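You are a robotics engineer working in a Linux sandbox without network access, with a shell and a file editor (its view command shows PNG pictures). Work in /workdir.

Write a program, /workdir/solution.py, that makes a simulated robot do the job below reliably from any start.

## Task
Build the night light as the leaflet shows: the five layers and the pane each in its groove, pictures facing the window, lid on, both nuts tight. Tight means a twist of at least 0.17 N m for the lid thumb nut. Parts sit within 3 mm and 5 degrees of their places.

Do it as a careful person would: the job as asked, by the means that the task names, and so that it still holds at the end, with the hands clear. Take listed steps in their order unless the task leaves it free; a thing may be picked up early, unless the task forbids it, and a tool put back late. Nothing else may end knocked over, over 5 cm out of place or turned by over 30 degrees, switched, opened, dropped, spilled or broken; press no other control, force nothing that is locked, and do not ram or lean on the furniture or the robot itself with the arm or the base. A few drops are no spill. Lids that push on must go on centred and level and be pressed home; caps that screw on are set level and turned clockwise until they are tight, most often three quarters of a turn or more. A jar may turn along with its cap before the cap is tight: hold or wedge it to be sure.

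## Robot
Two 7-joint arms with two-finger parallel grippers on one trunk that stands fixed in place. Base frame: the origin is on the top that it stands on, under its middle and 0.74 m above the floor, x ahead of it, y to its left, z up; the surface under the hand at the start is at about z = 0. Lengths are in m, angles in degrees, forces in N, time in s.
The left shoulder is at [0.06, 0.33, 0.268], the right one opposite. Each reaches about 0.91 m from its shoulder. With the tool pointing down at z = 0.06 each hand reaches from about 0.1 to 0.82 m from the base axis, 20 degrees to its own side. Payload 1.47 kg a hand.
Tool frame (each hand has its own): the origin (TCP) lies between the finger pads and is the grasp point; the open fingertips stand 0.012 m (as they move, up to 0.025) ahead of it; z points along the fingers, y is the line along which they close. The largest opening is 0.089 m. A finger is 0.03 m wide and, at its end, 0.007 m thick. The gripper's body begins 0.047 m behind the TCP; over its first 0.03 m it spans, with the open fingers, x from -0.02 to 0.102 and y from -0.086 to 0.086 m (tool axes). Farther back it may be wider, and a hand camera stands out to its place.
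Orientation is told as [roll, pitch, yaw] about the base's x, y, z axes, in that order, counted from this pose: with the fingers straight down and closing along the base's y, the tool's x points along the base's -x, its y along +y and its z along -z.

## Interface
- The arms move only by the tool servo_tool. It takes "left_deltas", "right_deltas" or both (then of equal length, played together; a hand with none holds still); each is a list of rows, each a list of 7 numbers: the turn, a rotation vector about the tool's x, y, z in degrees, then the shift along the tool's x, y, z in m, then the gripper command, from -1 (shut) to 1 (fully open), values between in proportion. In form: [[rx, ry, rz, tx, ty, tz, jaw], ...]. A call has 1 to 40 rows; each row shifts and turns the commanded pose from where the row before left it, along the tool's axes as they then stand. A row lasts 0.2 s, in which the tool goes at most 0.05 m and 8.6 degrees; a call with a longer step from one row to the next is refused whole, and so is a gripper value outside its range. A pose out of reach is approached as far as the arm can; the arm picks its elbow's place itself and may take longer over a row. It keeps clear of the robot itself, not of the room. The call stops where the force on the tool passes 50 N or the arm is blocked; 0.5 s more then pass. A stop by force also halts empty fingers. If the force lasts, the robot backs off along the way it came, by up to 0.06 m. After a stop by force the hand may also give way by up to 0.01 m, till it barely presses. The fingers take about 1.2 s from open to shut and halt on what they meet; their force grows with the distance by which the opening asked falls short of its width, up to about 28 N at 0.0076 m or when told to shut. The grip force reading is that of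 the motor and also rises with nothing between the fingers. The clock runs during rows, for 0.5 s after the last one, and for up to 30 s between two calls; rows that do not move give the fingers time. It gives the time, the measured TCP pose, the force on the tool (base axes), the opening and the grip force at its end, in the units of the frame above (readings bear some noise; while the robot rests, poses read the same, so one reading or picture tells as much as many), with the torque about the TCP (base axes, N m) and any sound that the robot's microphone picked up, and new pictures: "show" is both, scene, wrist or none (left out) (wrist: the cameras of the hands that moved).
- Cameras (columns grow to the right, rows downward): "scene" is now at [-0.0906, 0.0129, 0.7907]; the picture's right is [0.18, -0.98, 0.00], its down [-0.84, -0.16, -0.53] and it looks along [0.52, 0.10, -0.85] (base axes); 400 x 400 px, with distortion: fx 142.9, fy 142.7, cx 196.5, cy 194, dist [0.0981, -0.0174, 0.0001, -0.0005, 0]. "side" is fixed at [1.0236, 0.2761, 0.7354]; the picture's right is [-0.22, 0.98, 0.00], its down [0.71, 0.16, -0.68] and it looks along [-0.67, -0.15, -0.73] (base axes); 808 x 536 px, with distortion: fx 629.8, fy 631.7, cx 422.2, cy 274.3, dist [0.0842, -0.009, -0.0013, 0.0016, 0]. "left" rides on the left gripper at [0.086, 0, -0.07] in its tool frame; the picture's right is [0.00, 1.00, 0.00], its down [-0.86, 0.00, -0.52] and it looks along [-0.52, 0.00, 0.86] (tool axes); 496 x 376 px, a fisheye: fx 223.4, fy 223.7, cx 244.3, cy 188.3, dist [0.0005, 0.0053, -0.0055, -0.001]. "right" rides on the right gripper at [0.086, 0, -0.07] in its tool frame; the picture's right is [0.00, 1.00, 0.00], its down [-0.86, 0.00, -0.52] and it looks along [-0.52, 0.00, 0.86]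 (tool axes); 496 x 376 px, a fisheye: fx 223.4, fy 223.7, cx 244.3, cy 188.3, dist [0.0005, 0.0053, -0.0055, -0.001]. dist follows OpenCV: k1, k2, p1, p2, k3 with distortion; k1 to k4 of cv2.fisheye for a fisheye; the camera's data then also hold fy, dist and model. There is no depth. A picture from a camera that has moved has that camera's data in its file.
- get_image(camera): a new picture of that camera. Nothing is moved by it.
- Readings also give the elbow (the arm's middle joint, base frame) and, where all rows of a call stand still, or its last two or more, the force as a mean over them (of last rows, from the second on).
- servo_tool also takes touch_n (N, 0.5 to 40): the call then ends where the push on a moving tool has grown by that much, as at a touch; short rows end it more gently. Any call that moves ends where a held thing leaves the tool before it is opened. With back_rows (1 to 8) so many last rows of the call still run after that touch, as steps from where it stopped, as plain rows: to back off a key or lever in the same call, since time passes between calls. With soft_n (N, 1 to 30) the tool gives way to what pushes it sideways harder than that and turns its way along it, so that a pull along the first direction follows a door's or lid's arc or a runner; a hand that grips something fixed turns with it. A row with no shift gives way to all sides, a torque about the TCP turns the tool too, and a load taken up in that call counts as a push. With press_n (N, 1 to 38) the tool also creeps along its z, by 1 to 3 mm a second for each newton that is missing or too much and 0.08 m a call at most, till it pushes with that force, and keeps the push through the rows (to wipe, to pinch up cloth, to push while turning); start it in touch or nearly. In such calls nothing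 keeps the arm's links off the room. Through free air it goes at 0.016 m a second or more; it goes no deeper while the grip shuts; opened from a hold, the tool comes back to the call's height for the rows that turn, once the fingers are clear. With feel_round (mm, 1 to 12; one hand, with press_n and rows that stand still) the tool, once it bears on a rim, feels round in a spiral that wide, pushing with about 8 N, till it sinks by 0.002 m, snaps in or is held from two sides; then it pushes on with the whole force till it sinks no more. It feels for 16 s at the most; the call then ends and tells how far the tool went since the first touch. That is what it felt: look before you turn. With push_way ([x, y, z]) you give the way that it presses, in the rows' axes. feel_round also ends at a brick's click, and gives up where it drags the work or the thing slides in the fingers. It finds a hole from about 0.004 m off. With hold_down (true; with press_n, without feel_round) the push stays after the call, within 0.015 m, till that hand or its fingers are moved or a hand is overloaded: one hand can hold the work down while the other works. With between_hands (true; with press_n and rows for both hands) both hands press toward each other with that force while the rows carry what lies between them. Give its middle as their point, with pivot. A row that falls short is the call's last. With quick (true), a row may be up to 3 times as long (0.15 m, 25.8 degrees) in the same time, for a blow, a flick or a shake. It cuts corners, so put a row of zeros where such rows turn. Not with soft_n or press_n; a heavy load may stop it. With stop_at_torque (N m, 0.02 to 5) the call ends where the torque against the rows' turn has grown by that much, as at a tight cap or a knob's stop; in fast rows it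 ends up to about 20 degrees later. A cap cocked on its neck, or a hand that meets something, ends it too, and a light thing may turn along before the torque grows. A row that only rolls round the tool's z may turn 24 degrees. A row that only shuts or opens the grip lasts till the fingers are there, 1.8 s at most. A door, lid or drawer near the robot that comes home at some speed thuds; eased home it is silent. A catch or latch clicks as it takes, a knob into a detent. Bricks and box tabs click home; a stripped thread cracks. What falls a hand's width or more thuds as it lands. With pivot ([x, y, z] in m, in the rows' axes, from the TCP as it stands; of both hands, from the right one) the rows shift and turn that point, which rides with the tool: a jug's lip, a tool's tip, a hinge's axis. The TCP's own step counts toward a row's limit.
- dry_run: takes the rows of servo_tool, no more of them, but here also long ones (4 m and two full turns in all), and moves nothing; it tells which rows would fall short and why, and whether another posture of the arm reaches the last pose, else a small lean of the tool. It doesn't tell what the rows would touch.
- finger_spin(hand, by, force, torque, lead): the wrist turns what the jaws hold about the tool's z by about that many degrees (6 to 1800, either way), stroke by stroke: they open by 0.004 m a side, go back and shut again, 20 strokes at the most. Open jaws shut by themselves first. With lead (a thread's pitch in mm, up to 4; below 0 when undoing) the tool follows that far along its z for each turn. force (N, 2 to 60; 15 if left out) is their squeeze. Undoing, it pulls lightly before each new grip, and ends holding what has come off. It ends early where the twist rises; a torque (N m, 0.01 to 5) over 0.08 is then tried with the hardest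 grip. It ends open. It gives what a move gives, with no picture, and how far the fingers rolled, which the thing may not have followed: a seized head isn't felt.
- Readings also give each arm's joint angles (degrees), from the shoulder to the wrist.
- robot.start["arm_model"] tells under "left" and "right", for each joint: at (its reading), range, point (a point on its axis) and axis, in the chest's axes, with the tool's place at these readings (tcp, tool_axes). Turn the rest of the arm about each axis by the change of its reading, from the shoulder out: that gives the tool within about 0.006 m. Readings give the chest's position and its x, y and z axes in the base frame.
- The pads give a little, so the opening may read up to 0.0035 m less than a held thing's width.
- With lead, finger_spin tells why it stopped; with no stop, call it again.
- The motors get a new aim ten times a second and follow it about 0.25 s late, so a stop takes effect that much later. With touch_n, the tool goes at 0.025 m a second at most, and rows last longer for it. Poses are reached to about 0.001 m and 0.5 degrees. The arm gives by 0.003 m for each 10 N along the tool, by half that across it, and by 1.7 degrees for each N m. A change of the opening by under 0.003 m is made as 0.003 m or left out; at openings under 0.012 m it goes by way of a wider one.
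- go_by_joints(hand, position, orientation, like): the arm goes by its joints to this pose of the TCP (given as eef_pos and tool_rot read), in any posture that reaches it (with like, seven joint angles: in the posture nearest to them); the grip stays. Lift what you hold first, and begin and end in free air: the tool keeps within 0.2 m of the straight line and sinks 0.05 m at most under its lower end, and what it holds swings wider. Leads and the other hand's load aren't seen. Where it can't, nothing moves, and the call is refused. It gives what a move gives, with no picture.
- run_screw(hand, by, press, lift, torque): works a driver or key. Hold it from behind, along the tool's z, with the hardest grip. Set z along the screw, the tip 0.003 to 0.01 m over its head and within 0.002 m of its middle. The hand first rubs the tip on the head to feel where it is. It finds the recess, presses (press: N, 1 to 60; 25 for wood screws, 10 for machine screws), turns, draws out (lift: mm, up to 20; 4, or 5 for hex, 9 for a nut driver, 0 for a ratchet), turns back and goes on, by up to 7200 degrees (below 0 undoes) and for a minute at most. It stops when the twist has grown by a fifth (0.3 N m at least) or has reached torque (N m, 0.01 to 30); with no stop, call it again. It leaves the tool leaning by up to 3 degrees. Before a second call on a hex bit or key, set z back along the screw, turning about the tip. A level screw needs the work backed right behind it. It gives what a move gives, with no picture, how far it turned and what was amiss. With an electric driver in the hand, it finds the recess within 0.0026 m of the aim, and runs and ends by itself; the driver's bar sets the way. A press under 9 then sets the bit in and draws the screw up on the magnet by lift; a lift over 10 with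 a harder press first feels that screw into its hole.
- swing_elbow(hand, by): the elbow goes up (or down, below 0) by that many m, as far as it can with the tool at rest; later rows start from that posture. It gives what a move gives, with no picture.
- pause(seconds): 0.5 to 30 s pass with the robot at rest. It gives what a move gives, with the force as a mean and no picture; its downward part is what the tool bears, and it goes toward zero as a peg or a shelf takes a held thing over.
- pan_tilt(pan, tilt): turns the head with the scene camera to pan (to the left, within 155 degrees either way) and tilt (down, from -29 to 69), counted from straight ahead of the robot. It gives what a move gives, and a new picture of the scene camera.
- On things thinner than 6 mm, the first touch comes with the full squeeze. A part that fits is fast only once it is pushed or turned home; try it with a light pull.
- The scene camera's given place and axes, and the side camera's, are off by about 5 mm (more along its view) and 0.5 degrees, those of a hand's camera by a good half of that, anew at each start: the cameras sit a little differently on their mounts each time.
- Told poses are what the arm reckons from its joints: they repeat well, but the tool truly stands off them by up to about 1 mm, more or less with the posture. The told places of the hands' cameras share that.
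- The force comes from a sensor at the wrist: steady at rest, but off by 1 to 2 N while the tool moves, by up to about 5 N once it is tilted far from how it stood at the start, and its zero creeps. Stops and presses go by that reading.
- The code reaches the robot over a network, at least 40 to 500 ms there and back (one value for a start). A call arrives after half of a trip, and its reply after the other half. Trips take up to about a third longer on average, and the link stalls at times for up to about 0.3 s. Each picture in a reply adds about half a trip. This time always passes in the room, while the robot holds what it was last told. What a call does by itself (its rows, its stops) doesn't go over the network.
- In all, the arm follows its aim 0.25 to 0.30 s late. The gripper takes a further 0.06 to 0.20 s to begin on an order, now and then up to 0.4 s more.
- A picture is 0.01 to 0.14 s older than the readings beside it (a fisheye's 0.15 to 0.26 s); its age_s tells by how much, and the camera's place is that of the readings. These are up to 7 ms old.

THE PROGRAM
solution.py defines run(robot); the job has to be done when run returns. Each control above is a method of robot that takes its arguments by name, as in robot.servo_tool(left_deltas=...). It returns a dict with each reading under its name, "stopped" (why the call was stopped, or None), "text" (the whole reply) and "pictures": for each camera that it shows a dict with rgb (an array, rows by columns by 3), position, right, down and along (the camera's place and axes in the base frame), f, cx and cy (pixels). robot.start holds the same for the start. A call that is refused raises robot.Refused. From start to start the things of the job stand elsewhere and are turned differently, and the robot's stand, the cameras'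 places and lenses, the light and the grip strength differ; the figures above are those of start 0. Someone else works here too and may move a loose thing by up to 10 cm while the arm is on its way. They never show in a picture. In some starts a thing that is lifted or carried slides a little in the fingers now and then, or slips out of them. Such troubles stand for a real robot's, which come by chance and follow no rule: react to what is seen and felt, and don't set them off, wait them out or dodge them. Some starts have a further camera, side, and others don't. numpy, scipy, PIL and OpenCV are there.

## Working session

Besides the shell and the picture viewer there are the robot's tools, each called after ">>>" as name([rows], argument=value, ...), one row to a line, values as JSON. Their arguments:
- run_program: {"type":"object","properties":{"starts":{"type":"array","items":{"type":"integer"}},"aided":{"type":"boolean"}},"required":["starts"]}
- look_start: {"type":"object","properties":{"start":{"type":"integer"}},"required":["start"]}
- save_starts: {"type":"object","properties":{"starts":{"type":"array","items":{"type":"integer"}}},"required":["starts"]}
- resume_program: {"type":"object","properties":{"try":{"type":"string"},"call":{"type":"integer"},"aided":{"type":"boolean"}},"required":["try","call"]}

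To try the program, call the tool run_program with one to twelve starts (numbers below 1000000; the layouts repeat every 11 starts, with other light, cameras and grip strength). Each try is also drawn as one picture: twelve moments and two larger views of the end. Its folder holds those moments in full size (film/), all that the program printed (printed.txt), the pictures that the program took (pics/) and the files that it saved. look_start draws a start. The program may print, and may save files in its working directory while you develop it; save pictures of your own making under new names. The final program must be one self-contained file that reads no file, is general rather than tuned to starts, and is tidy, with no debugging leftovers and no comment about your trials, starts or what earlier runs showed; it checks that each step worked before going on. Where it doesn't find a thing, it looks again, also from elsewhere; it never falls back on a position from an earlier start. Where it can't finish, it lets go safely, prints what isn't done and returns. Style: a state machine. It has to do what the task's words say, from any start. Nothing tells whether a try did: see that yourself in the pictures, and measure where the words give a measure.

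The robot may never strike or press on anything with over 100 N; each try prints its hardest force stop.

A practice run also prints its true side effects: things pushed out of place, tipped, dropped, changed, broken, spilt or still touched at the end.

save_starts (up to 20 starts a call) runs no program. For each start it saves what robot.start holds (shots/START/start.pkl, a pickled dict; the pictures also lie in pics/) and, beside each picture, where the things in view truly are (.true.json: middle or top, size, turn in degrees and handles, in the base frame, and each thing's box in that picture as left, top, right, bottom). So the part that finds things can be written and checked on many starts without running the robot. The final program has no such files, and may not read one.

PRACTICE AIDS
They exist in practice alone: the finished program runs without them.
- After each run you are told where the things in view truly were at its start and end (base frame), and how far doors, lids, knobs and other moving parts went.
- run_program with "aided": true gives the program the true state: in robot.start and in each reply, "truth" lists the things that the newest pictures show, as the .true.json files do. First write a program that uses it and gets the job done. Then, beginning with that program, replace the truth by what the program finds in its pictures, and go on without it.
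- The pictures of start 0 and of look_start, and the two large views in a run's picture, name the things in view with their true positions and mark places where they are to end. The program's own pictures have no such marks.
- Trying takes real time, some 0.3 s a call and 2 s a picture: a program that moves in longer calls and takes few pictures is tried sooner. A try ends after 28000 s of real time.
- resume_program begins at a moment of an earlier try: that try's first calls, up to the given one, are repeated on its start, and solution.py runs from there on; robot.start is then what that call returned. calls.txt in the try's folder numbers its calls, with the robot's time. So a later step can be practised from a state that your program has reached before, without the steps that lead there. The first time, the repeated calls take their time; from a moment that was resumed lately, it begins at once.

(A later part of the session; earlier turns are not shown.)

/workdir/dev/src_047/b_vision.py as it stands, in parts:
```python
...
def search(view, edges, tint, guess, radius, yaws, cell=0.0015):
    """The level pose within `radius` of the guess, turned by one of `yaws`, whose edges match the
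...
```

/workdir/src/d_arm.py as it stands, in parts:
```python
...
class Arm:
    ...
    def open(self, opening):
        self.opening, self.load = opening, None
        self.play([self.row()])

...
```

```bash
cd /workdir && cat src/f_steps.py
```

```text
# ---------------------------------------------------------------------------------------- steps

class State(Enum):
    FIND = auto()
    RIGHT = auto()
    POSTPONE = auto()
    PICK = auto()
    REGRIP = auto()
    AIM = auto()
    PLACE = auto()
    RUN_DOWN = auto()
    TIGHTEN = auto()
    CHECK = auto()
    PUT_BACK = auto()
    NEXT = auto()
    FINISH = auto()
    DONE = auto()


# Where a part is set, from where it is reckoned to fit, as one attempt after another misses.
OFFSETS = [(0, 0), (0.0012, 0), (-0.0012, 0), (0, 0.0012), (0, -0.0012)]


class Step:
    """Takes one part to its place. A method for each state does its work and returns the next."""
    sides = ("right", "left")  # the hands that may take it, the first choice first
    carry_height = CLEAR_HEIGHT
    afresh = State.PUT_BACK  # where it goes on when the part has missed its place again and again
    asides = (0,)  # where the part is tried when it is put back

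    def __init__(self, bench, thing, name):
        self.bench, self.thing, self.name = bench, thing, name
        self.side = self.sides[0]
        self.pose = None  # where the part was last seen
        self.fallen = None  # how it lies if it has fallen over
        self.hold = None  # the tool's pose for taking it
        self.grip = None  # its pose in the tool's frame
        self.goal = None  # the tool's pose with the part in its place
        self.misses = 0  # how often it didn't go into its place
        self.blocks = 0  # how often the fingers didn't get down to it

    @property
    def arm(self):
        return self.bench.arm

    def sightings(self, height, yaws=HALF_TURN):
        return self.bench.sightings(self.thing, height, self.pose, yaws, [self.bench.case_box()])

    def take(self, width, load):
        """Goes down to the hold and grasps the part, which the fingers centre between them."""
        arm = self.arm
        if not arm.feel_toward(self.hold, 0.005):
            self.blocks += 1
            raise Trouble("the fingers met something on their way down")
        arm.grasp(width, load)
        x, _, z = place_of(inverse(arm.pose) @ self.pose)
        nominal = inverse(self.hold) @ upright(self.pose)
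        self.grip = shift(x, 0, z) @ turn(*rotation_between(np.eye(4), nominal))

    def measure_grip(self, view, freedom, slides=((0, 0, 0),)):
        """Corrects the part's pose in the hand from this picture. It may have made one of the slides."""
        thing, guesses = self.thing, [view.tool @ self.grip @ shift(*slide) for slide in slides]
        seen, support = best_fit([view], thing.edges, thing.fine, guesses, freedom, (6, 3, 2, 1.5), doubt=8)
        if support < thing.least_support:
            raise Trouble("it doesn't sit in the hand as it should")
        self.grip = inverse(view.tool) @ seen

    def raised(self, lift):
        return shift(z=lift) @ self.goal

    def line_up(self, lift, points, tolerance):
        """Holds the part this far above its place, with these points of it right over theirs."""
        self.goal = self.goal @ shift(*OFFSETS[self.misses % len(OFFSETS)])
        self.arm.settle(self.raised(lift), apply(self.grip, points), tolerance)

    def lower(self, lift, near_enough, step):
        """Lowers the part until it is `lift` above its place or rests on something."""
        arm = self.arm
        bottom, limit = (self.raised(height)[2, 3] for height in (lift, near_enough))
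        arm.feel_toward(self.raised(lift), step)
        if arm.height > limit:
            arm.ease_down(0.006)
            arm.feel_toward(at_height(arm.pose, bottom), step)
        if arm.height > limit:
            self.misses += 1
            arm.move(at_height(arm.aim, self.carry_height), GENTLE)
            raise Trouble("it didn't go into its place")

    def put_back(self):
        """Sets the part down where it was taken from."""
        arm = self.arm
        hold = self.pose @ inverse(self.grip)
        arm.travel(at_height(hold, self.carry_height), self.carry_height, 0.02)
        for aside in self.asides:
            spot = hold @ shift(y=aside)
            arm.move(shift(z=0.03) @ spot, GENTLE)
            arm.settle(shift(z=0.022) @ spot, [place_of(self.grip)])
            arm.feel_toward(spot)
            if arm.height < spot[2, 3] + 0.009:
                break
        arm.open(arm.width + 0.02)
        return State.FIND


class PlateStep(Step):
    sides = ("left",)
    carry_height = 0.25
    afresh = State.REGRIP
    asides = (0, 0.0015, -0.0015, 0.003, -0.003)
    HOLD_HEIGHT = 0.007  # of the TCP over the top edge
    LOAD = ((-0.075, -0.003, 0.004), (0.075, 0.003, 0.11))
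    IN_HAND = (0.5, 1, 0, 0.5, 0, 0.5)  # its freedom between the fingers
    FEET = [(-PLATE_LENGTH / 2, 0, -PLATE_HEIGHT), (PLATE_LENGTH / 2, 0, -PLATE_HEIGHT)]

    def __init__(self, bench, groove):
        super().__init__(bench, PLATES[groove], PLATES[groove].name)
        self.seat = shift(0, (groove - 2.5) * GROOVE_PITCH, GROOVE_TOP)
        self.middle = None  # where its middle is expected if it falls
        self.survey = []  # pictures of it as it has fallen
        self.turning_place = None  # where to lay it over while it is held by its foot

    @staticmethod
    def viewpoint(pose):
        """The tool pose that has the camera in the plate's plane."""
        return overhead(place_of(pose), 180 + wrap(yaw_of(pose), 180), pose[2, 3] + 0.085, 0.04)

    def find_front(self, sky):
        """The sky's pose with +y toward the side that shows the moon."""
        xs, zs = np.meshgrid(np.linspace(-0.06, 0.06, 80), np.linspace(-0.06, -0.01, 20))
        face = np.dstack([xs, 0 * xs, zs])
        counts = []
        for side in (1, -1):
            self.arm.travel(self.viewpoint(sky @ shift(y=side * 0.06)))
            yellow = chroma(50)(self.arm.look().colours(apply(sky, face)))
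            counts.append(np.sum(yellow > np.median(yellow) + 40))
        return sky if counts[0] >= counts[1] else sky @ turn(z=180)

    def hold_over(self, top, height=HOLD_HEIGHT):
        return down(apply(top, (0, 0, height)), yaw_of(self.viewpoint(top)))

    def find(self):
        """A plate that has fallen back into its slot may lean a little. It is then taken above the
        slot as before, so that the fingers right it."""
        bench = self.bench
        bench.use(self.side).open(0.024)
        if self.middle is not None and self.has_fallen_over():
            return State.RIGHT
        pose = bench.locate(self.thing, self.sightings(RACKED_TOP), self.viewpoint)
        if bench.plates_front is None:
            bench.plates_front = self.find_front(upright(pose))
        pose = turned_like(pose, bench.plates_front)
        lean = 0 if self.middle is None else (inverse(self.pose) @ pose)[1, 3]
        self.pose = pose @ shift(y=-lean) if abs(lean) < 0.009 else pose
        return State.PICK

    def has_fallen_over(self):
        arm = self.arm
        arm.travel(self.viewpoint(self.pose))
        self.survey = [arm.look()]
        if self.thing.find(self.survey[0], self.pose, 0.01, [-2, 0, 2]) is not None:
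            return False
        x, y, _ = place_of(self.middle)
        for aside in (0.08, -0.08):
            arm.travel(overhead((x, max(y + aside, LEAFLET_SIDE.high[1] + 0.04)), 180, 0.2, 0.04))
            self.survey.append(arm.look())
        self.fallen = self.thing.find_fallen(self.survey, self.middle)
        return self.fallen is not None and (tilt_of(self.fallen) > 8 or self.fallen[2, 3] > RACKED_TOP + 0.008)

    def right(self):
        """One move toward having a fallen plate in the hand. One that lies is drawn out over the
        rack's left end, where a finger can get under it."""
        self.middle = level(apply(self.fallen, (0, 0, -PLATE_HEIGHT / 2)), wrap(heading_of(self.fallen), 180))
        if self.fallen[2, 3] > RACKED_TOP - 0.019:
            return self.take_leaning()
        end, neighbour = self.rack_end()
        top, foot = apply(inverse(end) @ self.fallen, [(0, 0, 0), (0, 0, -PLATE_HEIGHT)])
        inner, outer = sorted((top, foot), key=lambda edge: edge[1])
        x, y, _ = (top + foot) / 2
        if inner[1] > 0 or outer[1] < -RACK_LENGTH:
            raise Hopeless("it lies flat on the table")
        if neighbour > (inner[1] - 0.02 if inner[2] > 0.025 else y):
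            return State.POSTPONE
        if outer[1] < -0.012:
            return self.drag(end @ shift(*outer + 0.19 * (inner - outer)), -x, -outer[1])
        if outer[1] < 0.016 or abs(outer[2] - inner[2]) > 0.005:
            overhang = max(0.025, neighbour + 0.006 + PLATE_HEIGHT)
            return self.drag(end @ shift(*inner + 0.19 * (outer - inner)), -x, overhang - outer[1])
        self.turning_place = end @ shift(y=-0.009) if outer is foot else None
        return self.scoop(at_height(self.middle, RACK_HEIGHT) @ shift(y=-PLATE_HEIGHT / 2))

    def rack_end(self):
        """The pose of the rack's left end, and the y from there of the nearest standing plate."""
        guesses = [search(view, RACK.outline, RACK.coarse, level((*self.pose[:2, 3], RACK_HEIGHT)),
                          MOVED_BY, SMALL_TURNS) for view in self.survey]
        rack, support = best_fit(self.survey, RACK.edges, RACK.fine, guesses, RACK.freedom, (5, 3, 2, 1.5))
        if support < RACK.least_support:
            raise Trouble("the rack isn't to be seen")
        standing = [plate.find(view, at_height(rack, RACKED_TOP), MOVED_BY, [-2, 0, 2])
                    for plate in self.bench.racked if plate is not self.thing for view in self.survey]
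        end = rack @ shift(y=RACK_LENGTH / 2)
        return end, max(((inverse(end) @ pose)[1, 3] for pose in standing if pose is not None), default=-1)

    def take_leaning(self):
        """Pinched to the neighbour that it leans on, it comes upright. As it stands higher than that
        one, it can then be taken alone."""
        arm = self.arm
        top = level(apply(self.fallen, (0, 0, -0.006)), heading_of(self.fallen))
        hold = self.hold_over(at_height(top, self.fallen[2, 3]), 0.01)
        arm.open(0.034)
        arm.travel(shift(z=0.04) @ hold)
        if not arm.feel_toward(hold):
            raise Trouble("the fingers met something on their way down")
        arm.open(0.0)
        if arm.width > 1.5 * PLATE_THICKNESS:
            arm.move(shift(z=0.009) @ hold, SLOW)
            arm.open(arm.width + 0.004)
            arm.open(0.024)
            arm.move(at_height(hold, RACKED_TOP + 0.002 + fingertip(0.0)), SLOW)
        arm.grasp(PLATE_THICKNESS, self.LOAD)
        arm.move(shift(z=0.03) @ arm.aim, GENTLE)
        return State.REGRIP

    def drag(self, spot, x, y):
        """Presses on the plate at this level pose, and draws it along that pose's x and y."""
        arm = self.arm
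        press = spot @ shift(z=fingertip(0.0)) @ turn(z=270) @ TOOL_DOWN
        way = shift(*spot[:3, :3] @ (x, y, 0))
        arm.open(0.0)
        arm.travel(shift(z=0.035) @ press)
        arm.feel_toward(shift(z=-0.004) @ press)
        touches_rack = abs(arm.height - fingertip(0.0) - RACK_HEIGHT) < 0.001
        if not touches_rack:
            arm.play([arm.row()] * 10 + arm.rows(arm.aim, way @ arm.aim, 0.005), press_n=4)
            arm.aim, self.middle = arm.pose, way @ self.middle
        arm.move(shift(z=0.03) @ arm.aim, GENTLE)
        return State.FIND

    def scoop(self, hinge):
        """Pinches the edge that stands out, and swings the plate up about the opposite one."""
        def hold(degrees):
            edge = hinge @ turn(x=degrees) @ shift(y=PLATE_HEIGHT) @ turn(x=-degrees)
            return edge @ turn(x=-40) @ turn(z=180) @ TOOL_DOWN @ shift(0, 0.015, 0.009 - fingertip(0.03))

        arm = self.arm
        arm.open(0.03)
        arm.travel(shift(0, 0.018, 0.04) @ hold(0))
        if not (arm.feel_toward(shift(y=0.018) @ hold(0)) and arm.feel_toward(hold(0))):
            raise Trouble("the fingers met something on their way under it")
        arm.open(0.0)
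        arm.load = self.LOAD
        for degrees in range(10, 51, 10):
            arm.move(hold(degrees), 0.005)
        arm.grasp(PLATE_THICKNESS, self.LOAD)
        arm.move(shift(z=0.03) @ arm.aim, GENTLE)
        return State.REGRIP

    def regrip(self):
        """Stands the plate on the rack beside its slot, which sets it upright, and takes it anew.
        One that is held by its foot is laid over instead, with its top toward the rack's end."""
        arm = self.arm
        inward = math.copysign(0.011, (inverse(self.pose) @ self.bench.plates_front)[1, 3])
        foot = at_height(self.pose @ shift(y=inward) if self.turning_place is None else self.turning_place,
                         RACK_HEIGHT)
        top = foot @ shift(z=PLATE_HEIGHT)
        hold, self.middle = self.hold_over(top), foot @ shift(z=PLATE_HEIGHT / 2)
        arm.travel(shift(z=0.03) @ hold, self.carry_height, 0.02)
        arm.feel_toward(shift(z=-0.01) @ hold)
        if self.turning_place is not None:
            self.turning_place, self.middle = None, foot @ shift(y=-PLATE_HEIGHT / 2)
            arm.open(0.02)
            for lean in range(0, 41, 10):
                arm.move(self.hold_over(foot @ turn(x=lean) @ shift(z=PLATE_HEIGHT) @ turn(x=-lean), 0.013), 0.005)
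            return State.FIND
        arm.open(0.008)
        arm.move(hold, SLOW)
        arm.grasp(PLATE_THICKNESS, self.LOAD)
        self.grip = inverse(hold) @ top
        self.measure_grip(arm.look(), self.IN_HAND, [(x / 1000, 0, 0) for x in (0, 3, -3, 6, -6, 9, -9)])
        arm.move(at_height(hold, self.carry_height), GENTLE)
        return State.AIM

    def pick(self):
        arm = self.arm
        self.hold, self.middle = self.hold_over(self.pose), self.pose @ shift(z=-PLATE_HEIGHT / 2)
        arm.travel(shift(z=0.03) @ self.hold)
        arm.settle(shift(z=0.024) @ self.hold, [(-0.07, 0, 0.1), (0.07, 0, 0.1)], 0.0006)
        self.take(PLATE_THICKNESS, self.LOAD)
        arm.move(at_height(self.hold, self.carry_height), GENTLE)
        return State.AIM

    def aim(self):
        bench, arm = self.bench, self.arm
        for _ in range(4):
            self.goal = bench.case @ self.seat @ inverse(self.grip)
            arm.travel(at_height(self.goal, self.carry_height), self.carry_height, 0.02)
            if bench.sight_case(arm.look()):
                break
        self.goal = bench.case @ self.seat @ inverse(self.grip)
        arm.move(self.raised(PLATE_HEIGHT + 0.018), GENTLE)
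        view = arm.look()
        if not bench.sight_case(view):
            raise Trouble("the case has moved")
        self.measure_grip(view, self.IN_HAND, [(0, 0, z) for z in (0, -0.007, -0.014)])
        self.goal = bench.case @ self.seat @ inverse(self.grip)
        self.line_up(PLATE_HEIGHT + 0.011, self.FEET, 0.0005)
        return State.PLACE

    def place(self):
        """The fingers can't follow the plate all the way; it drops the last bit in its groove."""
        self.lower(0.012, PLATE_HEIGHT / 2, 0.005)
        self.arm.open(0.008)
        return State.CHECK

    def check(self):
        bench = self.bench
        arm = bench.use(self.side)
        arm.travel(self.viewpoint(bench.case @ self.seat), step=0.02)
        view = arm.look()
        bench.sight_case(view)
        seat = bench.case @ self.seat
        seen = self.thing.refine([view], seat, (1e3, 1e3, 10, 0, 0, 1e3), (5, 3, 2, 1.5))
        if seen is None or distance(seen, seat) > 0.005:
            raise Missing("it isn't home in its groove")
        bench.racked.remove(self.thing)
        return State.NEXT


class LidStep(Step):
    carry_height = 0.2
    HOLD_HEIGHT = LAMP_TOP + 0.005
    LOAD = ((-0.092, -0.06, 0.02), (0.092, 0.06, 0.036))
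    HOLES = [(-STUD_OFFSET, 0, 0), (STUD_OFFSET, 0, 0)]

    def __init__(self, bench):
        super().__init__(bench, LID, "lid")

    def hold_for(self, pose):
        """A reachable tool pose at the lamp box that keeps the camera off the case, or None."""
        on_case = pose[2, 3] > CASE_HEIGHT / 2
        for half in (0, 180):
            hold = down(apply(pose, (0, 0, self.HOLD_HEIGHT)), wrap(yaw_of(pose), 180) + half)
            if (on_case or self.bench.clears_case(hold)) and self.arm.reaches(hold):
                return hold
        return None

    def viewpoint(self, pose):
        self.hold = self.hold_for(pose)
        if self.hold is None:
            return None
        return overhead(place_of(pose), yaw_of(self.hold), max(CLEAR_HEIGHT, pose[2, 3] + 0.1), 0.03)

    def find(self):
        self.bench.use(self.side).open(0.06)
        self.pose = self.bench.locate(LID, self.sightings(LID_REST), self.viewpoint)
        return State.PICK

    def pick(self):
        arm = self.arm
        arm.travel(shift(z=0.04) @ self.hold)
        seen = LID.find(arm.look(), self.pose, 0.01, np.arange(-4, 5, 2))
        if seen is None:
            raise Trouble("it isn't where it was")
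        self.pose = seen
        self.hold = down(apply(seen, (0, 0, self.HOLD_HEIGHT)), yaw_of(turned_like(seen, self.hold)))
        self.take(LAMP_WIDTH, self.LOAD)
        arm.move(aloft(self.hold, self.carry_height), GENTLE)
        return State.AIM

    def goal_now(self):
        """The tool's pose with the lid on the case and the camera at the far end."""
        seat = at_height(self.bench.case, CASE_HEIGHT)
        goals = (pose @ inverse(self.grip) for pose in (seat, seat @ turn(z=180)))
        return max(goals, key=lambda goal: goal[0, 0])

    def aim(self):
        """The lid hides the case, so it is first held back far enough for one end to show."""
        bench, arm = self.bench, self.arm
        for _ in range(4):
            arm.travel(at_height(self.goal_now(), 0.24) @ shift(-0.035), self.carry_height, 0.02)
            if bench.sight_case(arm.look()):
                break
        self.goal = self.goal_now()
        arm.move(self.raised(0.04), GENTLE)
        self.measure_grip(arm.look(), (5, 1, 5, 0.3, 0.3, 0.5))
        self.goal = self.goal_now()
        self.line_up(0.028, self.HOLES, 0.0004)
        return State.PLACE

    def place(self):
        self.lower(-0.006, 0.014, SLOW)
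        self.arm.open(0.05)
        return State.CHECK

    def check(self):
        bench = self.bench
        arm = bench.use(self.side)
        seat = at_height(bench.case, CASE_HEIGHT)
        arm.travel(overhead(place_of(seat), yaw_of(self.goal_now()), 0.21, 0.07), self.carry_height, 0.02)
        self.pose = LID.find(arm.look(), seat, MOVED_BY, SMALL_TURNS)
        if self.pose is None or abs(self.pose[2, 3] - CASE_HEIGHT) > 0.003 or distance(self.pose, seat) > 0.006:
            raise Missing("it doesn't lie flat on the case")
        bench.case, bench.lid_on = at_height(self.pose, 0.0), True
        return State.NEXT


class NutStep(Step):
    HOLD_HEIGHT, TURN_HEIGHT = 0.0135, 0.0145  # of the TCP over its top
    LOAD = ((-0.013, -0.013, 0.012), (0.013, 0.013, 0.032))
    THREAD_START, SEATED = 0.137, 0.133  # heights of its top
    STROKE_HEIGHT = 0.021  # meets a nut on its side and misses an upright one, on the board or the table
    PITCH = 1.0  # mm
    SNUG, TIGHT, AIMED_AT = 0.1, 0.17, 0.2  # twists in N m

    def __init__(self, bench, end, name):
        super().__init__(bench, NUT, name)
        self.end = end
        self.twists = []  # the highest of each go at tightening

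    def viewpoint(self, pose):
        """Also chooses a reachable hold that keeps the camera off the case."""
        for yaw in self.arm.sign * np.roll([0, 90, 45, 135, 180, -135, -90, -45], -self.blocks):
            self.hold = down(apply(pose, (0, 0, self.HOLD_HEIGHT)), yaw)
            goal = overhead(place_of(pose), yaw, CLEAR_HEIGHT)
            if self.bench.clears_case(self.hold) and self.arm.reaches(goal, aloft(self.hold, CLEAR_HEIGHT), self.hold):
                return goal
        return None

    def find(self):
        bench, height = self.bench, BOARD_TOP + NUT_HEIGHT
        bench.use(self.side).open(0.05)
        try:
            self.pose = bench.locate(NUT, self.sightings(height, [0]), self.viewpoint, [0])
            return State.PICK
        except OutOfReach:
            sightings = bench.sightings(TIPPED_NUT, height, self.pose, hidden=[bench.case_box()])
            self.fallen = bench.locate(TIPPED_NUT, sightings, self.viewpoint)
            return State.RIGHT

    def right(self):
        self.pose = level((*self.fallen[:2, 3], BOARD_TOP + NUT_HEIGHT))
        if tilt_of(self.fallen) > 135:
            self.turn_onto_side()
        else:
            self.tip_onto_collar()
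        return State.FIND

    def first_within_reach(self, paths):
        for path in paths:
            if all(map(self.bench.clears_case, path)) and self.arm.reaches(*path):
                return path
        raise OutOfReach(f"the {self.arm.side} hand has no room to right it")

    def tip_onto_collar(self):
        """Strokes over it along its axis with the shut fingers."""
        arm = self.arm
        line = level((*self.fallen[:2, 3], self.STROKE_HEIGHT + fingertip(0.0)), heading_of(self.fallen @ turn(y=90)))
        above, start, end = self.first_within_reach(
            [line @ level((x, 0, z), yaw) @ TOOL_DOWN for x, z in ((-0.023, 0.02), (-0.023, 0), (0.023, 0))]
            for yaw in (90, 270, 0, 180))
        arm.open(0.0)
        arm.travel(above)
        if arm.feel_toward(start):
            arm.feel_toward(end, 0.005)
        arm.move(shift(z=0.02) @ arm.aim)

    def turn_onto_side(self):
        """Takes it with the hand leaning one way, and sets it down on the free table to the left of
        the case with the hand leaning the other way."""
        def path(middle, yaw, pitch):
            hold = down(middle, yaw) @ turn(y=pitch) @ shift(-0.008, 0, -0.0205)
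            return shift(z=0.03) @ hold, hold

        arm = self.arm
        middle = apply(self.fallen, (0, 0, -NUT_HEAD / 2))
        free = place_of(self.bench.case) + (0, 0.17, NUT_DIAMETER / 2)
        over, rest = self.first_within_reach([path(free, 90, 55)])
        above, hold = self.first_within_reach(path(middle, yaw, -25) for yaw in (225, 270, 180, 0, 135, 45))
        arm.travel(above)
        arm.feel_toward(hold)
        arm.grasp(NUT_DIAMETER, None)
        arm.travel(over, step=0.02)
        arm.feel_toward(rest)
        arm.open(0.05)
        arm.move(over)
        self.pose = at_height(shift(*free), self.pose[2, 3])

    def pick(self):
        """A hole that shows above the head is that of the collar: the nut is upside down."""
        arm = self.arm
        arm.travel(shift(z=0.035) @ self.hold)
        view = arm.look()
        seen = NUT.refine([self.bench.close_view, view], self.pose, ANY_PLACE, (10, 5, 2, 1.5))
        if seen is None:
            raise Trouble("it isn't where it was")
        hole, _ = best_fit([view], NUT_HOLE, green, [seen, seen @ shift(z=NUT_HEIGHT - NUT_HEAD)],
                           HEIGHT_ONLY, (2, 1.5))
        if distance(hole, seen) > 0.002:
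            self.fallen = seen @ shift(z=-NUT_HEAD) @ turn(x=180)
            return State.RIGHT
        self.pose = seen
        self.hold = down(apply(seen, (0, 0, self.HOLD_HEIGHT)), yaw_of(self.hold))
        arm.settle(shift(z=0.015) @ self.hold, [(0, 0, 0.02)])
        self.take(NUT_DIAMETER, self.LOAD)
        arm.move(shift(z=0.04) @ self.hold, GENTLE)
        arm.move(aloft(self.hold, CLEAR_HEIGHT), GENTLE)
        return State.AIM

    def stud(self, height=STUD_TOP):
        return self.bench.case @ shift(self.end * STUD_OFFSET, 0, height)

    def look_at_stud(self):
        """A picture from right above the stud, with the fingers over the lid."""
        for _ in range(4):
            yaw = yaw_of(self.bench.case) + (180 if self.end > 0 else 0)
            self.arm.travel(overhead(place_of(self.stud()), yaw, 0.185), step=0.02)
            view = self.arm.look()
            if self.bench.sight_case(view):
                return view
        raise Trouble("the case doesn't keep still")

    def aim(self):
        arm = self.arm
        view = self.look_at_stud()
        stud = STUD.find(view, self.stud(), 0.003, [0])
        if stud is None:
            raise Trouble("its stud isn't to be seen")
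        seen, _ = fit([view], NUT_HOLE, green, view.tool @ self.grip, HEIGHT_ONLY, (6, 3, 1.5))
        self.grip = inverse(view.tool) @ seen
        tool = down((*stud[:2, 3], self.THREAD_START), yaw_of(view.tool))
        self.goal = tool @ shift(*-place_of(self.grip))
        arm.travel(self.raised(0.02), step=0.02)
        self.line_up(0.013, [(0, 0, -NUT_HEIGHT)], 0.0003)
        return State.PLACE

    def place(self):
        self.lower(-0.004, 0.005, 0.002)
        self.pose = at_height(upright(self.goal @ self.grip), self.THREAD_START)
        self.arm.open(0.034)
        return State.RUN_DOWN

    def run_down(self):
        arm = self.arm
        self.hold = down(apply(self.pose, (0, 0, self.TURN_HEIGHT)), yaw_of(arm.pose))
        if distance(arm.pose, self.hold) > 0.01:
            arm.travel(shift(z=0.015) @ self.hold)
        if not arm.feel_toward(self.hold):
            raise Trouble("the fingers met something on their way down")
        if not any(arm.spin(900, self.SNUG, self.PITCH) for _ in range(3)):
            raise Trouble("it doesn't run down its thread")
        return State.TIGHTEN

    def tighten(self):
        """Turns it in small steps with the hardest grip, one step past the twist aimed at.
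        The twist is the mean of three readings."""
        arm = self.arm
        arm.move(at_height(arm.pose, self.SEATED + self.TURN_HEIGHT), SLOW)
        zero, readings, twist = arm.twist, [], 0.0
        arm.grasp(NUT_DIAMETER, None)
        for _ in range(10):
            arm.play([arm.row(0, 0, 3, 0, 0, 0)])
            if twist >= self.AIMED_AT:
                break
            readings.append(arm.twist - zero)
            twist = max(twist, sum(readings[-3:]) / 3)
        self.twists.append(twist)
        return State.CHECK

    def check(self):
        """Two pictures tell how high the nut sits."""
        arm = self.bench.use(self.side)
        arm.open(0.04)
        above = self.look_at_stud()
        seen = NUT.find(above, self.stud(self.SEATED), 0.004, [0])
        if seen is None:
            raise Missing("it isn't on its stud")
        arm.move(arm.aim @ shift(0.06), 0.02)
        self.pose, _ = fit([above, arm.look()], NUT.edges, NUT.fine, seen, ANY_PLACE, (10, 5, 2, 1.5))
        if self.twists and distance(self.pose, self.stud(self.SEATED)) > 0.0025:
            self.twists = []
            raise Trouble("it doesn't sit on the lid")
        if max(self.twists, default=0) < self.AIMED_AT and len(self.twists) < 4:
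            return State.RUN_DOWN
        if max(self.twists) < self.TIGHT:
            print(f"The {self.name} may not be tight: the twist only read {max(self.twists):.2f} N m.")
        return State.NEXT
```

```bash
cd /workdir && cat dev/t.py dev/debug.py dev/ed.py && ls runs | tail -30 && ls runs/060_start127 | head -80
```

```text
import sys,glob,pickle,time,os
import numpy as np, cv2
np.set_printoptions(precision=2,suppress=True,linewidth=200)
def build(*parts):
    g={'__name__':'sol'}
    import types; m=types.ModuleType('sol'); sys.modules['sol']=m
    exec(compile(''.join(open(f).read() for f in sorted(glob.glob('/workdir/src/*.py')) if not parts or os.path.basename(f)[0] in parts),'sol','exec'),m.__dict__); return m
def load(S,f,mount=None,extra=()):
    d=pickle.load(open(sorted(glob.glob(f))[0] if '*' in f else f,'rb'))
    T=np.eye(4); T[:3,:3]=d['R']; T[:3,3]=d['p']
    if mount is None: mount=d.get('mount') if d.get('mount') is not None else np.zeros(6)
    if d.get('load') is not None: extra=[S.Box(T,*d['load'])] if extra=='load' else extra
    v=S.View(d,T,S.gripper_boxes(T,d['w'])+([] if extra=='load' else list(extra)),mount); v.truth=d.get('truth') or []; return v
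def truth(S,v,name):
    t=[t for t in v.truth if t['name']==name]
    return S.level(t[0]['centre'],S.wrap(t[0]['yaw'],180)) if t else None
def draw(S,v,thing=None,pose=None,scale=2,reach=1.5,im=None,edges=None):
    if im is None: im=cv2.resize(v.rgb.astype(np.uint8),None,fx=scale,fy=scale,interpolation=cv2.INTER_CUBIC)[...,::-1].copy()
    if thing is not None and pose is not None:
        E=(edges or thing.edges).moved(pose); seen,found,px,_=S.find_edges(v,E,thing.fine,reach); u=v.project(E.point)
        for a,s,f,q in zip(u,seen,found,px):
            if s: cv2.circle(im,tuple(int(x) for x in np.round(((a+.5)*scale-.5)*16)),20,(0,255,0) if f and np.linalg.norm(q-a)<.8 else (0,0,255),-1,cv2.LINE_AA,4)
    return im
def sheet(ims,cols,f='/workdir/v1.png'):
    h=max(i.shape[0] for i in ims); w=max(i.shape[1] for i in ims)
    ims=[cv2.copyMakeBorder(i,0,h-i.shape[0],0,w-i.shape[1],cv2.BORDER_CONSTANT) for i in ims]
    while len(ims)%cols: ims.append(0*ims[0])
    cv2.imwrite(f,np.vstack([np.hstack(ims[i:i+cols]) for i in range(0,len(ims),cols)]))
def crop(im,v,p,r,scale):
    u=(v.project(p)*scale).astype(int); im=cv2.copyMakeBorder(im,r*scale,r*scale,r*scale,r*scale,cv2.BORDER_CONSTANT); return im[u[1]:u[1]+2*r*scale,u[0]:u[0]+2*r*scale]
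NAMES=['sky layer','mountain layer','forest layer','cottage layer','meadow layer','night light pane']
def xyy(S,T): return np.r_[T[:2,3]*1000,S.yaw_of(T)]


# ==== DEBUG (development only) ====
import pickle as _pk, time as _tm, traceback as _tb
np.set_printoptions(precision=2, suppress=True, linewidth=200)
_ELB = open('elbow.txt', 'w'); _LOG = open('log.txt', 'w'); _N = [0]; _T = {}; _NOW = [0.0, 0]; _KEEP = True; _SKIP = 0
def _log(*a): print('%6.1f #%d' % tuple(_NOW), *a, file=_LOG, flush=True)
def _p(T):
    if T is None: return 'None'
    return '%s y%.1f r%s' % (np.round(T[:3, 3] * 1000, 1), yaw_of(T), np.round(np.degrees(np.arcsin(T[2, :2])), 1))
def _truth(tr):
    for i, t in enumerate(tr or []):
        if 'centre' not in t: continue
        v = (tuple(t['centre']), t.get('yaw'), t.get('tilt'))
        if 'nut' in t['name']:
            v = (v[0], v[2])
            if v not in _T and not 0.14 < v[0][2]: _T[v] = 1; _log('      TRUTH nut', *v)
        elif _T.get(t['name']) != v:
            if t['name'] not in _T or 'layer' not in t['name'] and 'pane' not in t['name'] or abs(_T[t['name']][0][2] - v[0][2]) > 0.0005 or v[2] != _T[t['name']][2] or abs(v[0][2]-0.062)>0.002: _log('      TRUTH', t['name'], *v)
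            _T[t['name']] = v
class _Robot:
    def __init__(s, r): s._r = r; s.start = r.start; s.Refused = r.Refused; s.reply = r.start; _truth(r.start.get('truth'))
    def __getattr__(s, n):
        def call(**k):
            _NOW[1] += 1; r = getattr(s._r, n)(**k); _NOW[0] = r.get('time_s', _NOW[0]); s.reply = r
            if r.get('stopped') or n == 'finger_spin':
                h = k.get('hand') or ('left' if 'left_deltas' in k else 'right')
                _log('    stop', r[h + '_eef_pos'], r[h + '_tool_rot'], 'F', r[h + '_force'], r[h + '_torque'], 'w', r[h + '_grip_width'], 'J7', r[h + '_joint angles'][6], r['text'].split('head pan')[1][20:].strip().replace('\n', ' | ')[:170])
                if n == 'finger_spin': _log('      yaws', [(t['name'][-4:], t['yaw']) for t in r.get('truth', []) if 'nut' in t['name'] and t['centre'][2] > 0.1 or 'case' in t['name']])
            for h in ('left', 'right'):
                if k.get(h + '_deltas', [[0]*7])[0][2] == 3: _log('    turn', r[h + '_torque'][2], r[h + '_force'], r[h + '_grip_width'], r[h + '_eef_pos'][2], [t['yaw'] for t in r.get('truth', []) if 'nut' in t['name'] and t['centre'][2] > 0.1 or 'case' in t['name']])
                if n == 'servo_tool' and h + '_deltas' in k and 'short' in r['text']: _log('    short', r[h + '_eef_pos'], r[h + '_tool_rot'], r[h + '_joint angles'], r['text'].split('head pan')[1][20:].strip().replace('\n', ' | ')[:250])
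            if n in ('servo_tool', 'finger_spin', 'go_by_joints', 'swing_elbow'): print(_NOW[1], *r['right_elbow'], *r['right_eef_pos'], *r['right_joint angles'], *r['left_elbow'], *r['left_eef_pos'], *r['left_joint angles'], file=_ELB, flush=True)
            _truth(r.get('truth')); return r
        return call
def _wrap(cls, name, after):
    f = getattr(cls, name) if cls else globals()[name]
    def g(*a, **k):
        r = f(*a, **k); after(r, *a, **k); return r
    setattr(cls, name, g) if cls else globals().__setitem__(name, g)
def _saw(v, arm):
    _N[0] += 1; v.n = _N[0]; d = dict(arm.robot.reply['pictures'][arm.side])
    d.update(p=arm.pose[:3, 3], R=arm.pose[:3, :3], w=arm.width, truth=arm.robot.reply.get('truth'), mount=arm.mount, load=arm.load)
    if _KEEP: _pk.dump(d, open('v%03d.pkl' % _N[0], 'wb'))
    _log('  look', _N[0], arm.side, _p(arm.pose))
_wrap(Arm, 'look', _saw)
_NAMES = {id(t.edges): t.name for t in [CASE, LID, STUD, NUT, RACK, *PLATES]}; _NAMES[id(NUT_HOLE)] = 'hole'
_wrap(None, 'fit', lambda r, V, E, *a, **k: id(E) in _NAMES and _log('    fit', _NAMES.get(id(E), '?'), [v.n for v in V], _p(r[0]), 'sup %.2f' % r[1], a[4] if len(a) > 4 else ''))
_wrap(Arm, 'settle', lambda r, arm, goal, pts, *a: _log('    settled', np.round((apply(arm.pose, pts) - apply(goal, pts))[:, :2].ravel() * 1000, 1), _p(arm.pose)))
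_wrap(Arm, 'feel_toward', lambda r, arm, goal, *a, **k: _log('    felt', r, _p(arm.pose), 'goal z %.1f' % (1000 * goal[2, 3])))
_wrap(Arm, 'open', lambda r, arm, w: _log('    jaws', w, arm.width, 'T', arm.twist))
for _n in ('take', 'measure_grip'): _wrap(Step, _n, lambda r, s, *a, **k: _log('    grip', np.round(place_of(s.grip) * 1000, 2), np.round(wrap(Rotation.from_matrix((TOOL_DOWN @ s.grip)[:3, :3]).as_euler('xyz', degrees=True), 180), 2)))
_wrap(Arm, 'park', lambda r, arm: _log('  parked', _p(arm.pose), arm.robot.reply[arm.side + '_joint angles'], arm.robot.reply[arm.side + '_elbow']))
_wrap(Plate, 'find_fallen', lambda r, p, V, mid: _log('  FALLEN', None if r is None else (np.round(apply(r, (0, 0, -PLATE_HEIGHT / 2)) * 1000, 1), 'tilt %.0f head %.0f top' % (tilt_of(r), heading_of(r)), np.round(place_of(r) * 1000))))
_wrap(PlateStep, 'rack_end', lambda r, s: _log('  END', _p(r[0]), 'neighbour %.3f' % r[1]))
_wrap(PlateStep, 'drag', lambda r, s, spot, x, y: _log('  DRAGGED', _p(spot), '%.3f %.3f' % (x, y)))
_h = Machine.handler
def _handler(s, state):
    _log(s.steps[0].name if s.steps else '', state.name); return _h(s, state)
Machine.handler = _handler
_wrap(Machine, 'recover', lambda r, s, state, t: _log('TROUBLE', t, '->', r.name))
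def run(robot):
    m = Machine(_Robot(robot)); del m.steps[:_SKIP]; m.bench.lid_on = _SKIP > 6
    m.run(); _log('END cpu %.0f' % _tm.process_time())
def _tell(r, tag, arm, *names):
    print(tag, 'w %.1f' % (arm.width * 1000), np.round(place_of(arm.pose) * 1000), 'F', r.reply.get(arm.side + '_force'), [(t['name'][:6], t['centre'], t['yaw'], t['tilt']) for t in r.reply['truth'] if any(n in t['name'] for n in names)])
def sub(f,*pairs):
    f='/workdir/src/'+f if '/' not in f else f
    s=open(f).read()
    for a,b in zip(pairs[::2],pairs[1::2]):
        assert s.count(a)==1,(s.count(a),a)
        s=s.replace(a,b)
    open(f,'w').write(s)
def span(f,a,b,new):
    f='/workdir/src/'+f if '/' not in f else f
    s=open(f).read(); i=s.index(a); j=s.index(b,i) if b else len(s)
    open(f,'w').write(s[:i]+new+s[j:])
052_start52
053_start52
054_start52
055_start52
056_start52
057_start61
058_start61
059_start64
059_start65
059_start66
059_start67
059_start68
059_start69
059_start70
059_start71
059_start73
059_start74
059_start75
060_start120
060_start121
060_start122
060_start123
060_start124
060_start125
060_start126
060_start127
060_start128
060_start129
060_start130
060_start131
calls.txt
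elbow.txt
film
film.png
log.txt
pics
printed.txt
solution.py
v001.pkl
v002.pkl
v003.pkl
v004.pkl
v005.pkl
v006.pkl
v007.pkl
v008.pkl
v009.pkl
v010.pkl
v011.pkl
v012.pkl
v013.pkl
v014.pkl
v015.pkl
v016.pkl
v017.pkl
v018.pkl
v019.pkl
v020.pkl
v021.pkl
v022.pkl
v023.pkl
v024.pkl
v025.pkl
v026.pkl
v027.pkl
v028.pkl
v029.pkl
v030.pkl
v031.pkl
v032.pkl
v033.pkl
v034.pkl
v035.pkl
v036.pkl
v037.pkl
v038.pkl
v039.pkl
v040.pkl
v041.pkl
v042.pkl
v043.pkl
v044.pkl
v045.pkl
v046.pkl
v047.pkl
v048.pkl
v049.pkl
v050.pkl
v051.pkl
v052.pkl
v053.pkl
v054.pkl
v055.pkl
v056.pkl
v057.pkl
v058.pkl
v059.pkl
v060.pkl
v061.pkl
v062.pkl
v063.pkl
v064.pkl
v065.pkl
v066.pkl
v067.pkl
v068.pkl
v069.pkl
v070.pkl
v071.pkl
v072.pkl
```

```bash
cd /workdir && head -120 runs/060_start127/log.txt | cut -c1-150; python - <<'E'
import glob,re,collections
# supports of plate checks in all unaided full runs
rows=[]
for f in sorted(glob.glob('/workdir/runs/0[45]*/log.txt')+glob.glob('/workdir/runs/060*/log.txt')):
    st=None
    for l in open(f):
        m=re.match(r'\s*[\d.]+ #\d+ (.*) (FIND|PICK|AIM|PLACE|CHECK|NEXT|RIGHT|REGRIP|RUN_DOWN|TIGHTEN|PUT_BACK)$',l.strip('\n'))
        if m: st=m.groups()
        m=re.search(r'fit (.*?) \[(\d+)\].*sup ([\d.]+)',l)
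        if m and st and st[1]=='CHECK' and ('layer' in m[1] or 'pane' in m[1]): rows.append((m[1],float(m[3]),f.split('/')[-2],m[2]))
for n in sorted({r[0] for r in rows}):
    r=sorted([x for x in rows if x[0]==n],key=lambda x:x[1]); print(n,len(r),[(x[1],x[2],x[3]) for x in r[:5]])
E
```

```text
   0.0 #0       TRUTH night light case (0.457, 0.167, 0.066) 176.0 0
   0.0 #0       TRUTH sky layer (0.67, 0.134, 0.054) -180.0 0
   0.0 #0       TRUTH mountain layer (0.67, 0.02, 0.054) -180.0 0
   0.0 #0       TRUTH forest layer (0.67, 0.21, 0.054) -180.0 0
   0.0 #0       TRUTH cottage layer (0.67, 0.058, 0.054) -180.0 0
   0.0 #0       TRUTH meadow layer (0.67, 0.172, 0.054) -180.0 0
   0.0 #0       TRUTH night light pane (0.67, 0.096, 0.054) -180.0 0
   0.0 #0       TRUTH lamp lid (0.229, 0.093, 0.03) -165.0 0
   0.0 #0       TRUTH nut (0.24, 0.209, 0.013) 0
   0.0 #0       TRUTH nut (0.162, 0.189, 0.013) 0
   0.0 #0       TRUTH night light leaflet (0.403, -0.158, 0.133) 179.0 0
   0.0 #0       TRUTH lamp lid board (0.218, 0.136, 0.008) -165.0 0
   0.0 #0       TRUTH layer rack (0.67, 0.115, 0.008) -180.0 0
   0.0 #0 sky layer FIND
   3.3 #2   parked [ 419.4 -330.5  420.2] y-90.2 r[0.1 0.1] [-20.6, -21.2, 15.3, 105.3, 5.6, 95.0, -95.6] [0.0099, -0.296, 0.56]
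   9.1 #4   parked [500.2 420.3 420.2] y-179.9 r[0.  0.1] [19.3, -3.3, -29.5, 88.4, -1.5, 94.5, -10.2] [0.0961, 0.3448, 0.5629]
  13.6 #6     jaws 0.0887 0.0888 T 0.01
  16.2 #10   look 1 left [419.3 149.9 338.9] y90.0 r[-0.3 -0.2]
  16.2 #10     fit case [1] [456.1 166.7   0.2] y-4.0 r[0. 0.] sup 0.63 
  23.1 #14   look 2 left [409.8 167.1 219.6] y179.8 r[ 0.2 -0.4]
  23.1 #14     fit case [2] [455.9 165.4  -1.7] y-4.2 r[0. 0.] sup 0.66 
  26.7 #18   look 3 left [419.7 235.6 218.8] y179.8 r[ 0.2 -0.4]
  26.7 #18     fit case [3] [456.9 165.1  -2.2] y-4.1 r[0. 0.] sup 0.68 
  30.7 #22   look 4 left [419.4  95.4 218.6] y179.8 r[ 0.2 -0.4]
  30.7 #22     fit case [4] [455.9 165.7  -2. ] y-4.1 r[0. 0.] sup 0.59 
  35.0 #26   look 5 left [425.  225.9 278.9] y134.9 r[-0.1 -0.3]
  35.0 #26     fit case [5] [455.9 166.5  -1.6] y-4.1 r[0. 0.] sup 0.53 
  39.4 #30   look 6 left [405.4 251.1 219.3] y90.0 r[-0.3 -0.1]
  39.4 #30     fit case [6] [456.  168.   -1.7] y-4.1 r[0. 0.] sup 0.72 
  43.1 #34   look 7 left [505.3 251.1 218.5] y90.0 r[-0.3 -0.1]
  43.1 #34     fit case [7] [456.  167.7  -2. ] y-4.1 r[0. 0.] sup 0.60 
  48.6 #38   look 8 left [501.2 165.5 219.3] y0.2 r[0.  0.3]
  48.6 #38     fit case [8] [458.5 168.6  -1.5] y-4.1 r[0. 0.] sup 0.77 
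  48.6 #38     fit case [2, 3, 4, 5, 6, 7, 8] [457.4 166.9   0. ] y-4.4 r[0. 0.] sup 0.54 [-1.8   0.31 -1.83  0.09 -0.05  0.32]
  51.4 #39     jaws 0.024 0.024 T 0.0
  51.4 #39     fit sky layer [2] [ 139.8 -102.9  103. ] y-90.0 r[0. 0.] sup 0.00 
  51.4 #39     fit sky layer [1] [667.2 135.4 103. ] y0.6 r[0. 0.] sup 0.91 
  59.9 #41       TRUTH yellow t-shirt (0.846, -0.152, 0.023) None None
  61.1 #43   look 9 left [620.5 134.6 186. ] y-179.8 r[-0.2  0. ]
  61.1 #43     fit sky layer [9] [670.  134.5 103. ] y0.1 r[0. 0.] sup 1.00 
  64.3 #46   look 10 left [623.2 194.3 186.4] y179.8 r[-0.1 -0.1]
  67.6 #49   look 11 left [622.8  73.9 186.6] y179.8 r[-0.1 -0.1]
  67.6 #49 sky layer PICK
  75.9 #54     settled [-0.3  0.1 -0.3  0.3] [669.7 134.7 134.1] y-179.8 r[0. 0.]
  77.8 #55     felt True [669.2 135.  109.5] y-179.8 r[0. 0.] goal z 110.0
  79.5 #56       TRUTH sky layer (0.67, 0.135, 0.054) -180.0 0
  79.5 #56     jaws 0.0 0.0027 T -0.01
  79.5 #56     grip [0.65 0.   6.9 ] [-0.  0.  0.]
  83.3 #57       TRUTH sky layer (0.67, 0.134, 0.193) -180.0 0
  83.3 #57 sky layer AIM
  86.4 #58       TRUTH sky layer (0.454, 0.129, 0.193) 176.0 0
  87.7 #60   look 12 left [453.3 129.5 248.7] y175.9 r[0.1 0.1]
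  87.7 #60     fit case [12] [457.7 167.3  -0.5] y-4.5 r[0. 0.] sup 0.74 
  89.5 #61       TRUTH sky layer (0.454, 0.13, 0.178) 176.0 0
  90.8 #63   look 13 left [453.7 129.7 233.6] y175.9 r[0.1 0.1]
  90.8 #63     fit case [13] [457.2 167.1  -0.4] y-4.4 r[0. 0.] sup 0.66 
  90.8 #63     fit sky layer [13] [454.5 129.5 226.7] y-4.2 r[0.1 0.4] sup 1.00 
  90.8 #63     fit sky layer [13] [453.8 129.2 219.7] y-4.1 r[0.1 0.6] sup 1.00 
  90.8 #63     fit sky layer [13] [453.2 128.8 212.7] y-4.0 r[0.1 0.7] sup 1.00 
  90.8 #63     grip [0.77 0.11 6.9 ] [ 0.55  0.   -0.06]
  92.8 #64       TRUTH sky layer (0.454, 0.129, 0.17) 176.0 1
  94.6 #65       TRUTH sky layer (0.454, 0.129, 0.171) 176.0 1
  96.5 #66       TRUTH sky layer (0.454, 0.13, 0.172) 175.0 0
  98.3 #67       TRUTH sky layer (0.454, 0.129, 0.172) 175.0 0
 102.1 #69       TRUTH sky layer (0.454, 0.129, 0.171) 176.0 1
 104.0 #70       TRUTH sky layer (0.454, 0.129, 0.172) 175.0 0
 104.0 #70     settled [ 0.1  0.2  0.1 -0.2] [453.5 129.7 228.3] y175.5 r[0.1 0.4]
 104.0 #70 sky layer PLACE
 108.9 #71       TRUTH sky layer (0.454, 0.13, 0.074) 176.0 0
 108.9 #71     felt True [453.7 130.  129.9] y176.0 r[0.  0.3] goal z 129.9
 110.5 #72       TRUTH sky layer (0.454, 0.13, 0.062) 176.0 0
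 110.5 #72     jaws 0.008 0.0081 T 0.0
 110.5 #72 sky layer CHECK
 114.6 #76   look 14 left [408.7 133.  196. ] y175.9 r[ 0.  -0.1]
 114.6 #76     fit case [14] [457.3 167.   -0.7] y-4.4 r[0. 0.] sup 0.57 
 114.6 #76     fit sky layer [14] [454.3 129.4 111.6] y-4.2 r[0. 0.] sup 1.00 
 114.6 #76 sky layer NEXT
 114.6 #76 mountain layer FIND
 116.6 #77     jaws 0.024 0.024 T -0.01
 116.6 #77     fit mountain layer [9] [669.6  22.8 103. ] y0.2 r[0. 0.] sup 0.76 
 121.5 #81   look 15 left [624.3  22.8 188.3] y-179.4 r[0.  0.1]
 121.5 #81     fit mountain layer [15] [689.5  20.4 103. ] y0.5 r[0. 0.] sup 0.58 
 121.5 #81     fit mountain layer [1] [645.1  26.4 103. ] y-1.1 r[0. 0.] sup 0.54 
 125.9 #85   look 16 left [599.7  27.4 188.8] y179.1 r[0.  0.1]
 125.9 #85     fit mountain layer [16] [722.6  23.5 103. ] y-0.1 r[0. 0.] sup 1.00 
 129.4 #89   look 17 left [676.9  24.2 188.3] y180.0 r[0.1 0.1]
 129.4 #89     fit mountain layer [17] [602.5 -96.4 103. ] y-30.1 r[0. 0.] sup 0.00 
 134.9 #93   look 18 left [420.3 149.3 341.1] y90.2 r[0.2 0.1]
 134.9 #93     fit mountain layer [18] [637.4  22.7 103. ] y0.5 r[0. 0.] sup 0.62 
 141.6 #97   look 19 left [592.   22.2 189. ] y-179.5 r[-0.1 -0.1]
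 141.6 #97     fit mountain layer [19] [563.9 143.6 103. ] y12.1 r[0. 0.] sup 0.06 
 147.2 #101   look 20 left [599.7 130.3 261.3] y-179.7 r[0.1 0. ]
 147.2 #101     fit mountain layer [20] [668.8  23.3 103. ] y0.2 r[0. 0.] sup 0.67 
 152.0 #105   look 21 left [622.7  23.2 189.2] y-179.7 r[0.1 0. ]
 152.0 #105     fit mountain layer [21] [669.8  20.2 103. ] y0.2 r[0. 0.] sup 0.98 
 152.0 #105 mountain layer PICK
 158.6 #109     settled [0.3 0.3 0.3 0.5] [670.1  20.6 134.6] y-179.7 r[0. 0.]
 160.5 #110     felt True [669.6  20.1 110.1] y-179.7 r[0. 0.] goal z 110.0
 162.2 #111     jaws 0.0 0.0027 T -0.01
 162.2 #111     grip [0.19 0.   7.  ] [-0.  0.  0.]
 166.2 #112       TRUTH mountain layer (0.669, 0.021, 0.193) -180.0 0
 166.2 #112 mountain layer AIM
 169.8 #113       TRUTH mountain layer (0.455, 0.145, 0.194) 175.0 0
 171.1 #114       TRUTH mountain layer (0.455, 0.144, 0.193) 175.0 0
 171.1 #115   look 22 left [455.4 144.6 249.9] y175.3 r[-0.3 -0.1]
 171.1 #115     fit case [22] [457.3 167.2  -0.6] y-4.4 r[0. 0.] sup 0.77 
 172.9 #116       TRUTH mountain layer (0.456, 0.145, 0.178) 175.0 0
 174.1 #118   look 23 left [455.8 144.8 234.8] y175.3 r[-0.3 -0.1]
 174.1 #118     fit case [23] [457.4 167.4  -0.3] y-4.5 r[0. 0.] sup 0.81 
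 174.1 #118     fit mountain layer [23] [456.  144.7 227.8] y-4.9 r[-0.3  0.4] sup 1.00 
 174.1 #118     fit mountain layer [23] [455.4 144.4 220.8] y-4.8 r[-0.3  0.6] sup 1.00 
 174.1 #118     fit mountain layer [23] [454.8 144.  213.8] y-4.7 r[-0.3  0.8] sup 0.96 
 174.1 #118     grip [0.29 0.05 7.  ] [ 0.34  0.   -0.19]
 176.1 #119       TRUTH mountain layer (0.456, 0.145, 0.171) 176.0 0
 176.1 #119     settled [0.1 0.1 0.1 0.4] [455.7 145.4 227.6] y175.8 r[-0.1  0.4]
 176.1 #119 mountain layer PLACE
 180.9 #120       TRUTH mountain layer (0.456, 0.144, 0.073) 176.0 0
 180.9 #120     felt True [455.6 144.6 129.1] y175.8 r[-0.2  0.3] goal z 130.0
 182.6 #121       TRUTH mountain layer (0.455, 0.144, 0.062) 176.0 0
 182.6 #121     jaws 0.008 0.0081 T 0.0
cottage layer 25 [(0.96, '059_start74', '26'), (0.99, '051_start59', '26'), (0.99, '051_start63', '26'), (0.99, '059_start68', '26'), (1.0, '044_start118', '12')]
forest layer 29 [(0.96, '051_start63', '22'), (0.99, '059_start68', '22'), (0.99, '059_start73', '22'), (1.0, '040_start102', '7'), (1.0, '044_start118', '8')]
meadow layer 26 [(1.0, '041_start103', '19'), (1.0, '044_start118', '16'), (1.0, '049_start47', '7'), (1.0, '051_start52', '30'), (1.0, '051_start53', '30')]
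mountain layer 32 [(0.64, '060_start127', '24'), (0.83, '051_start63', '18'), (0.84, '051_start62', '18'), (0.87, '059_start74', '18'), (0.94, '051_start56', '18')]
pane 26 [(0.99, '051_start56', '36'), (0.99, '051_start59', '34'), (1.0, '043_start104', '13'), (1.0, '044_start118', '20'), (1.0, '048_start108', '8')]
sky layer 32 [(0.0, '051_start61', '12'), (0.93, '059_start68', '14'), (0.97, '051_start59', '14'), (0.97, '051_start62', '14'), (0.97, '060_start121', '14')]
```

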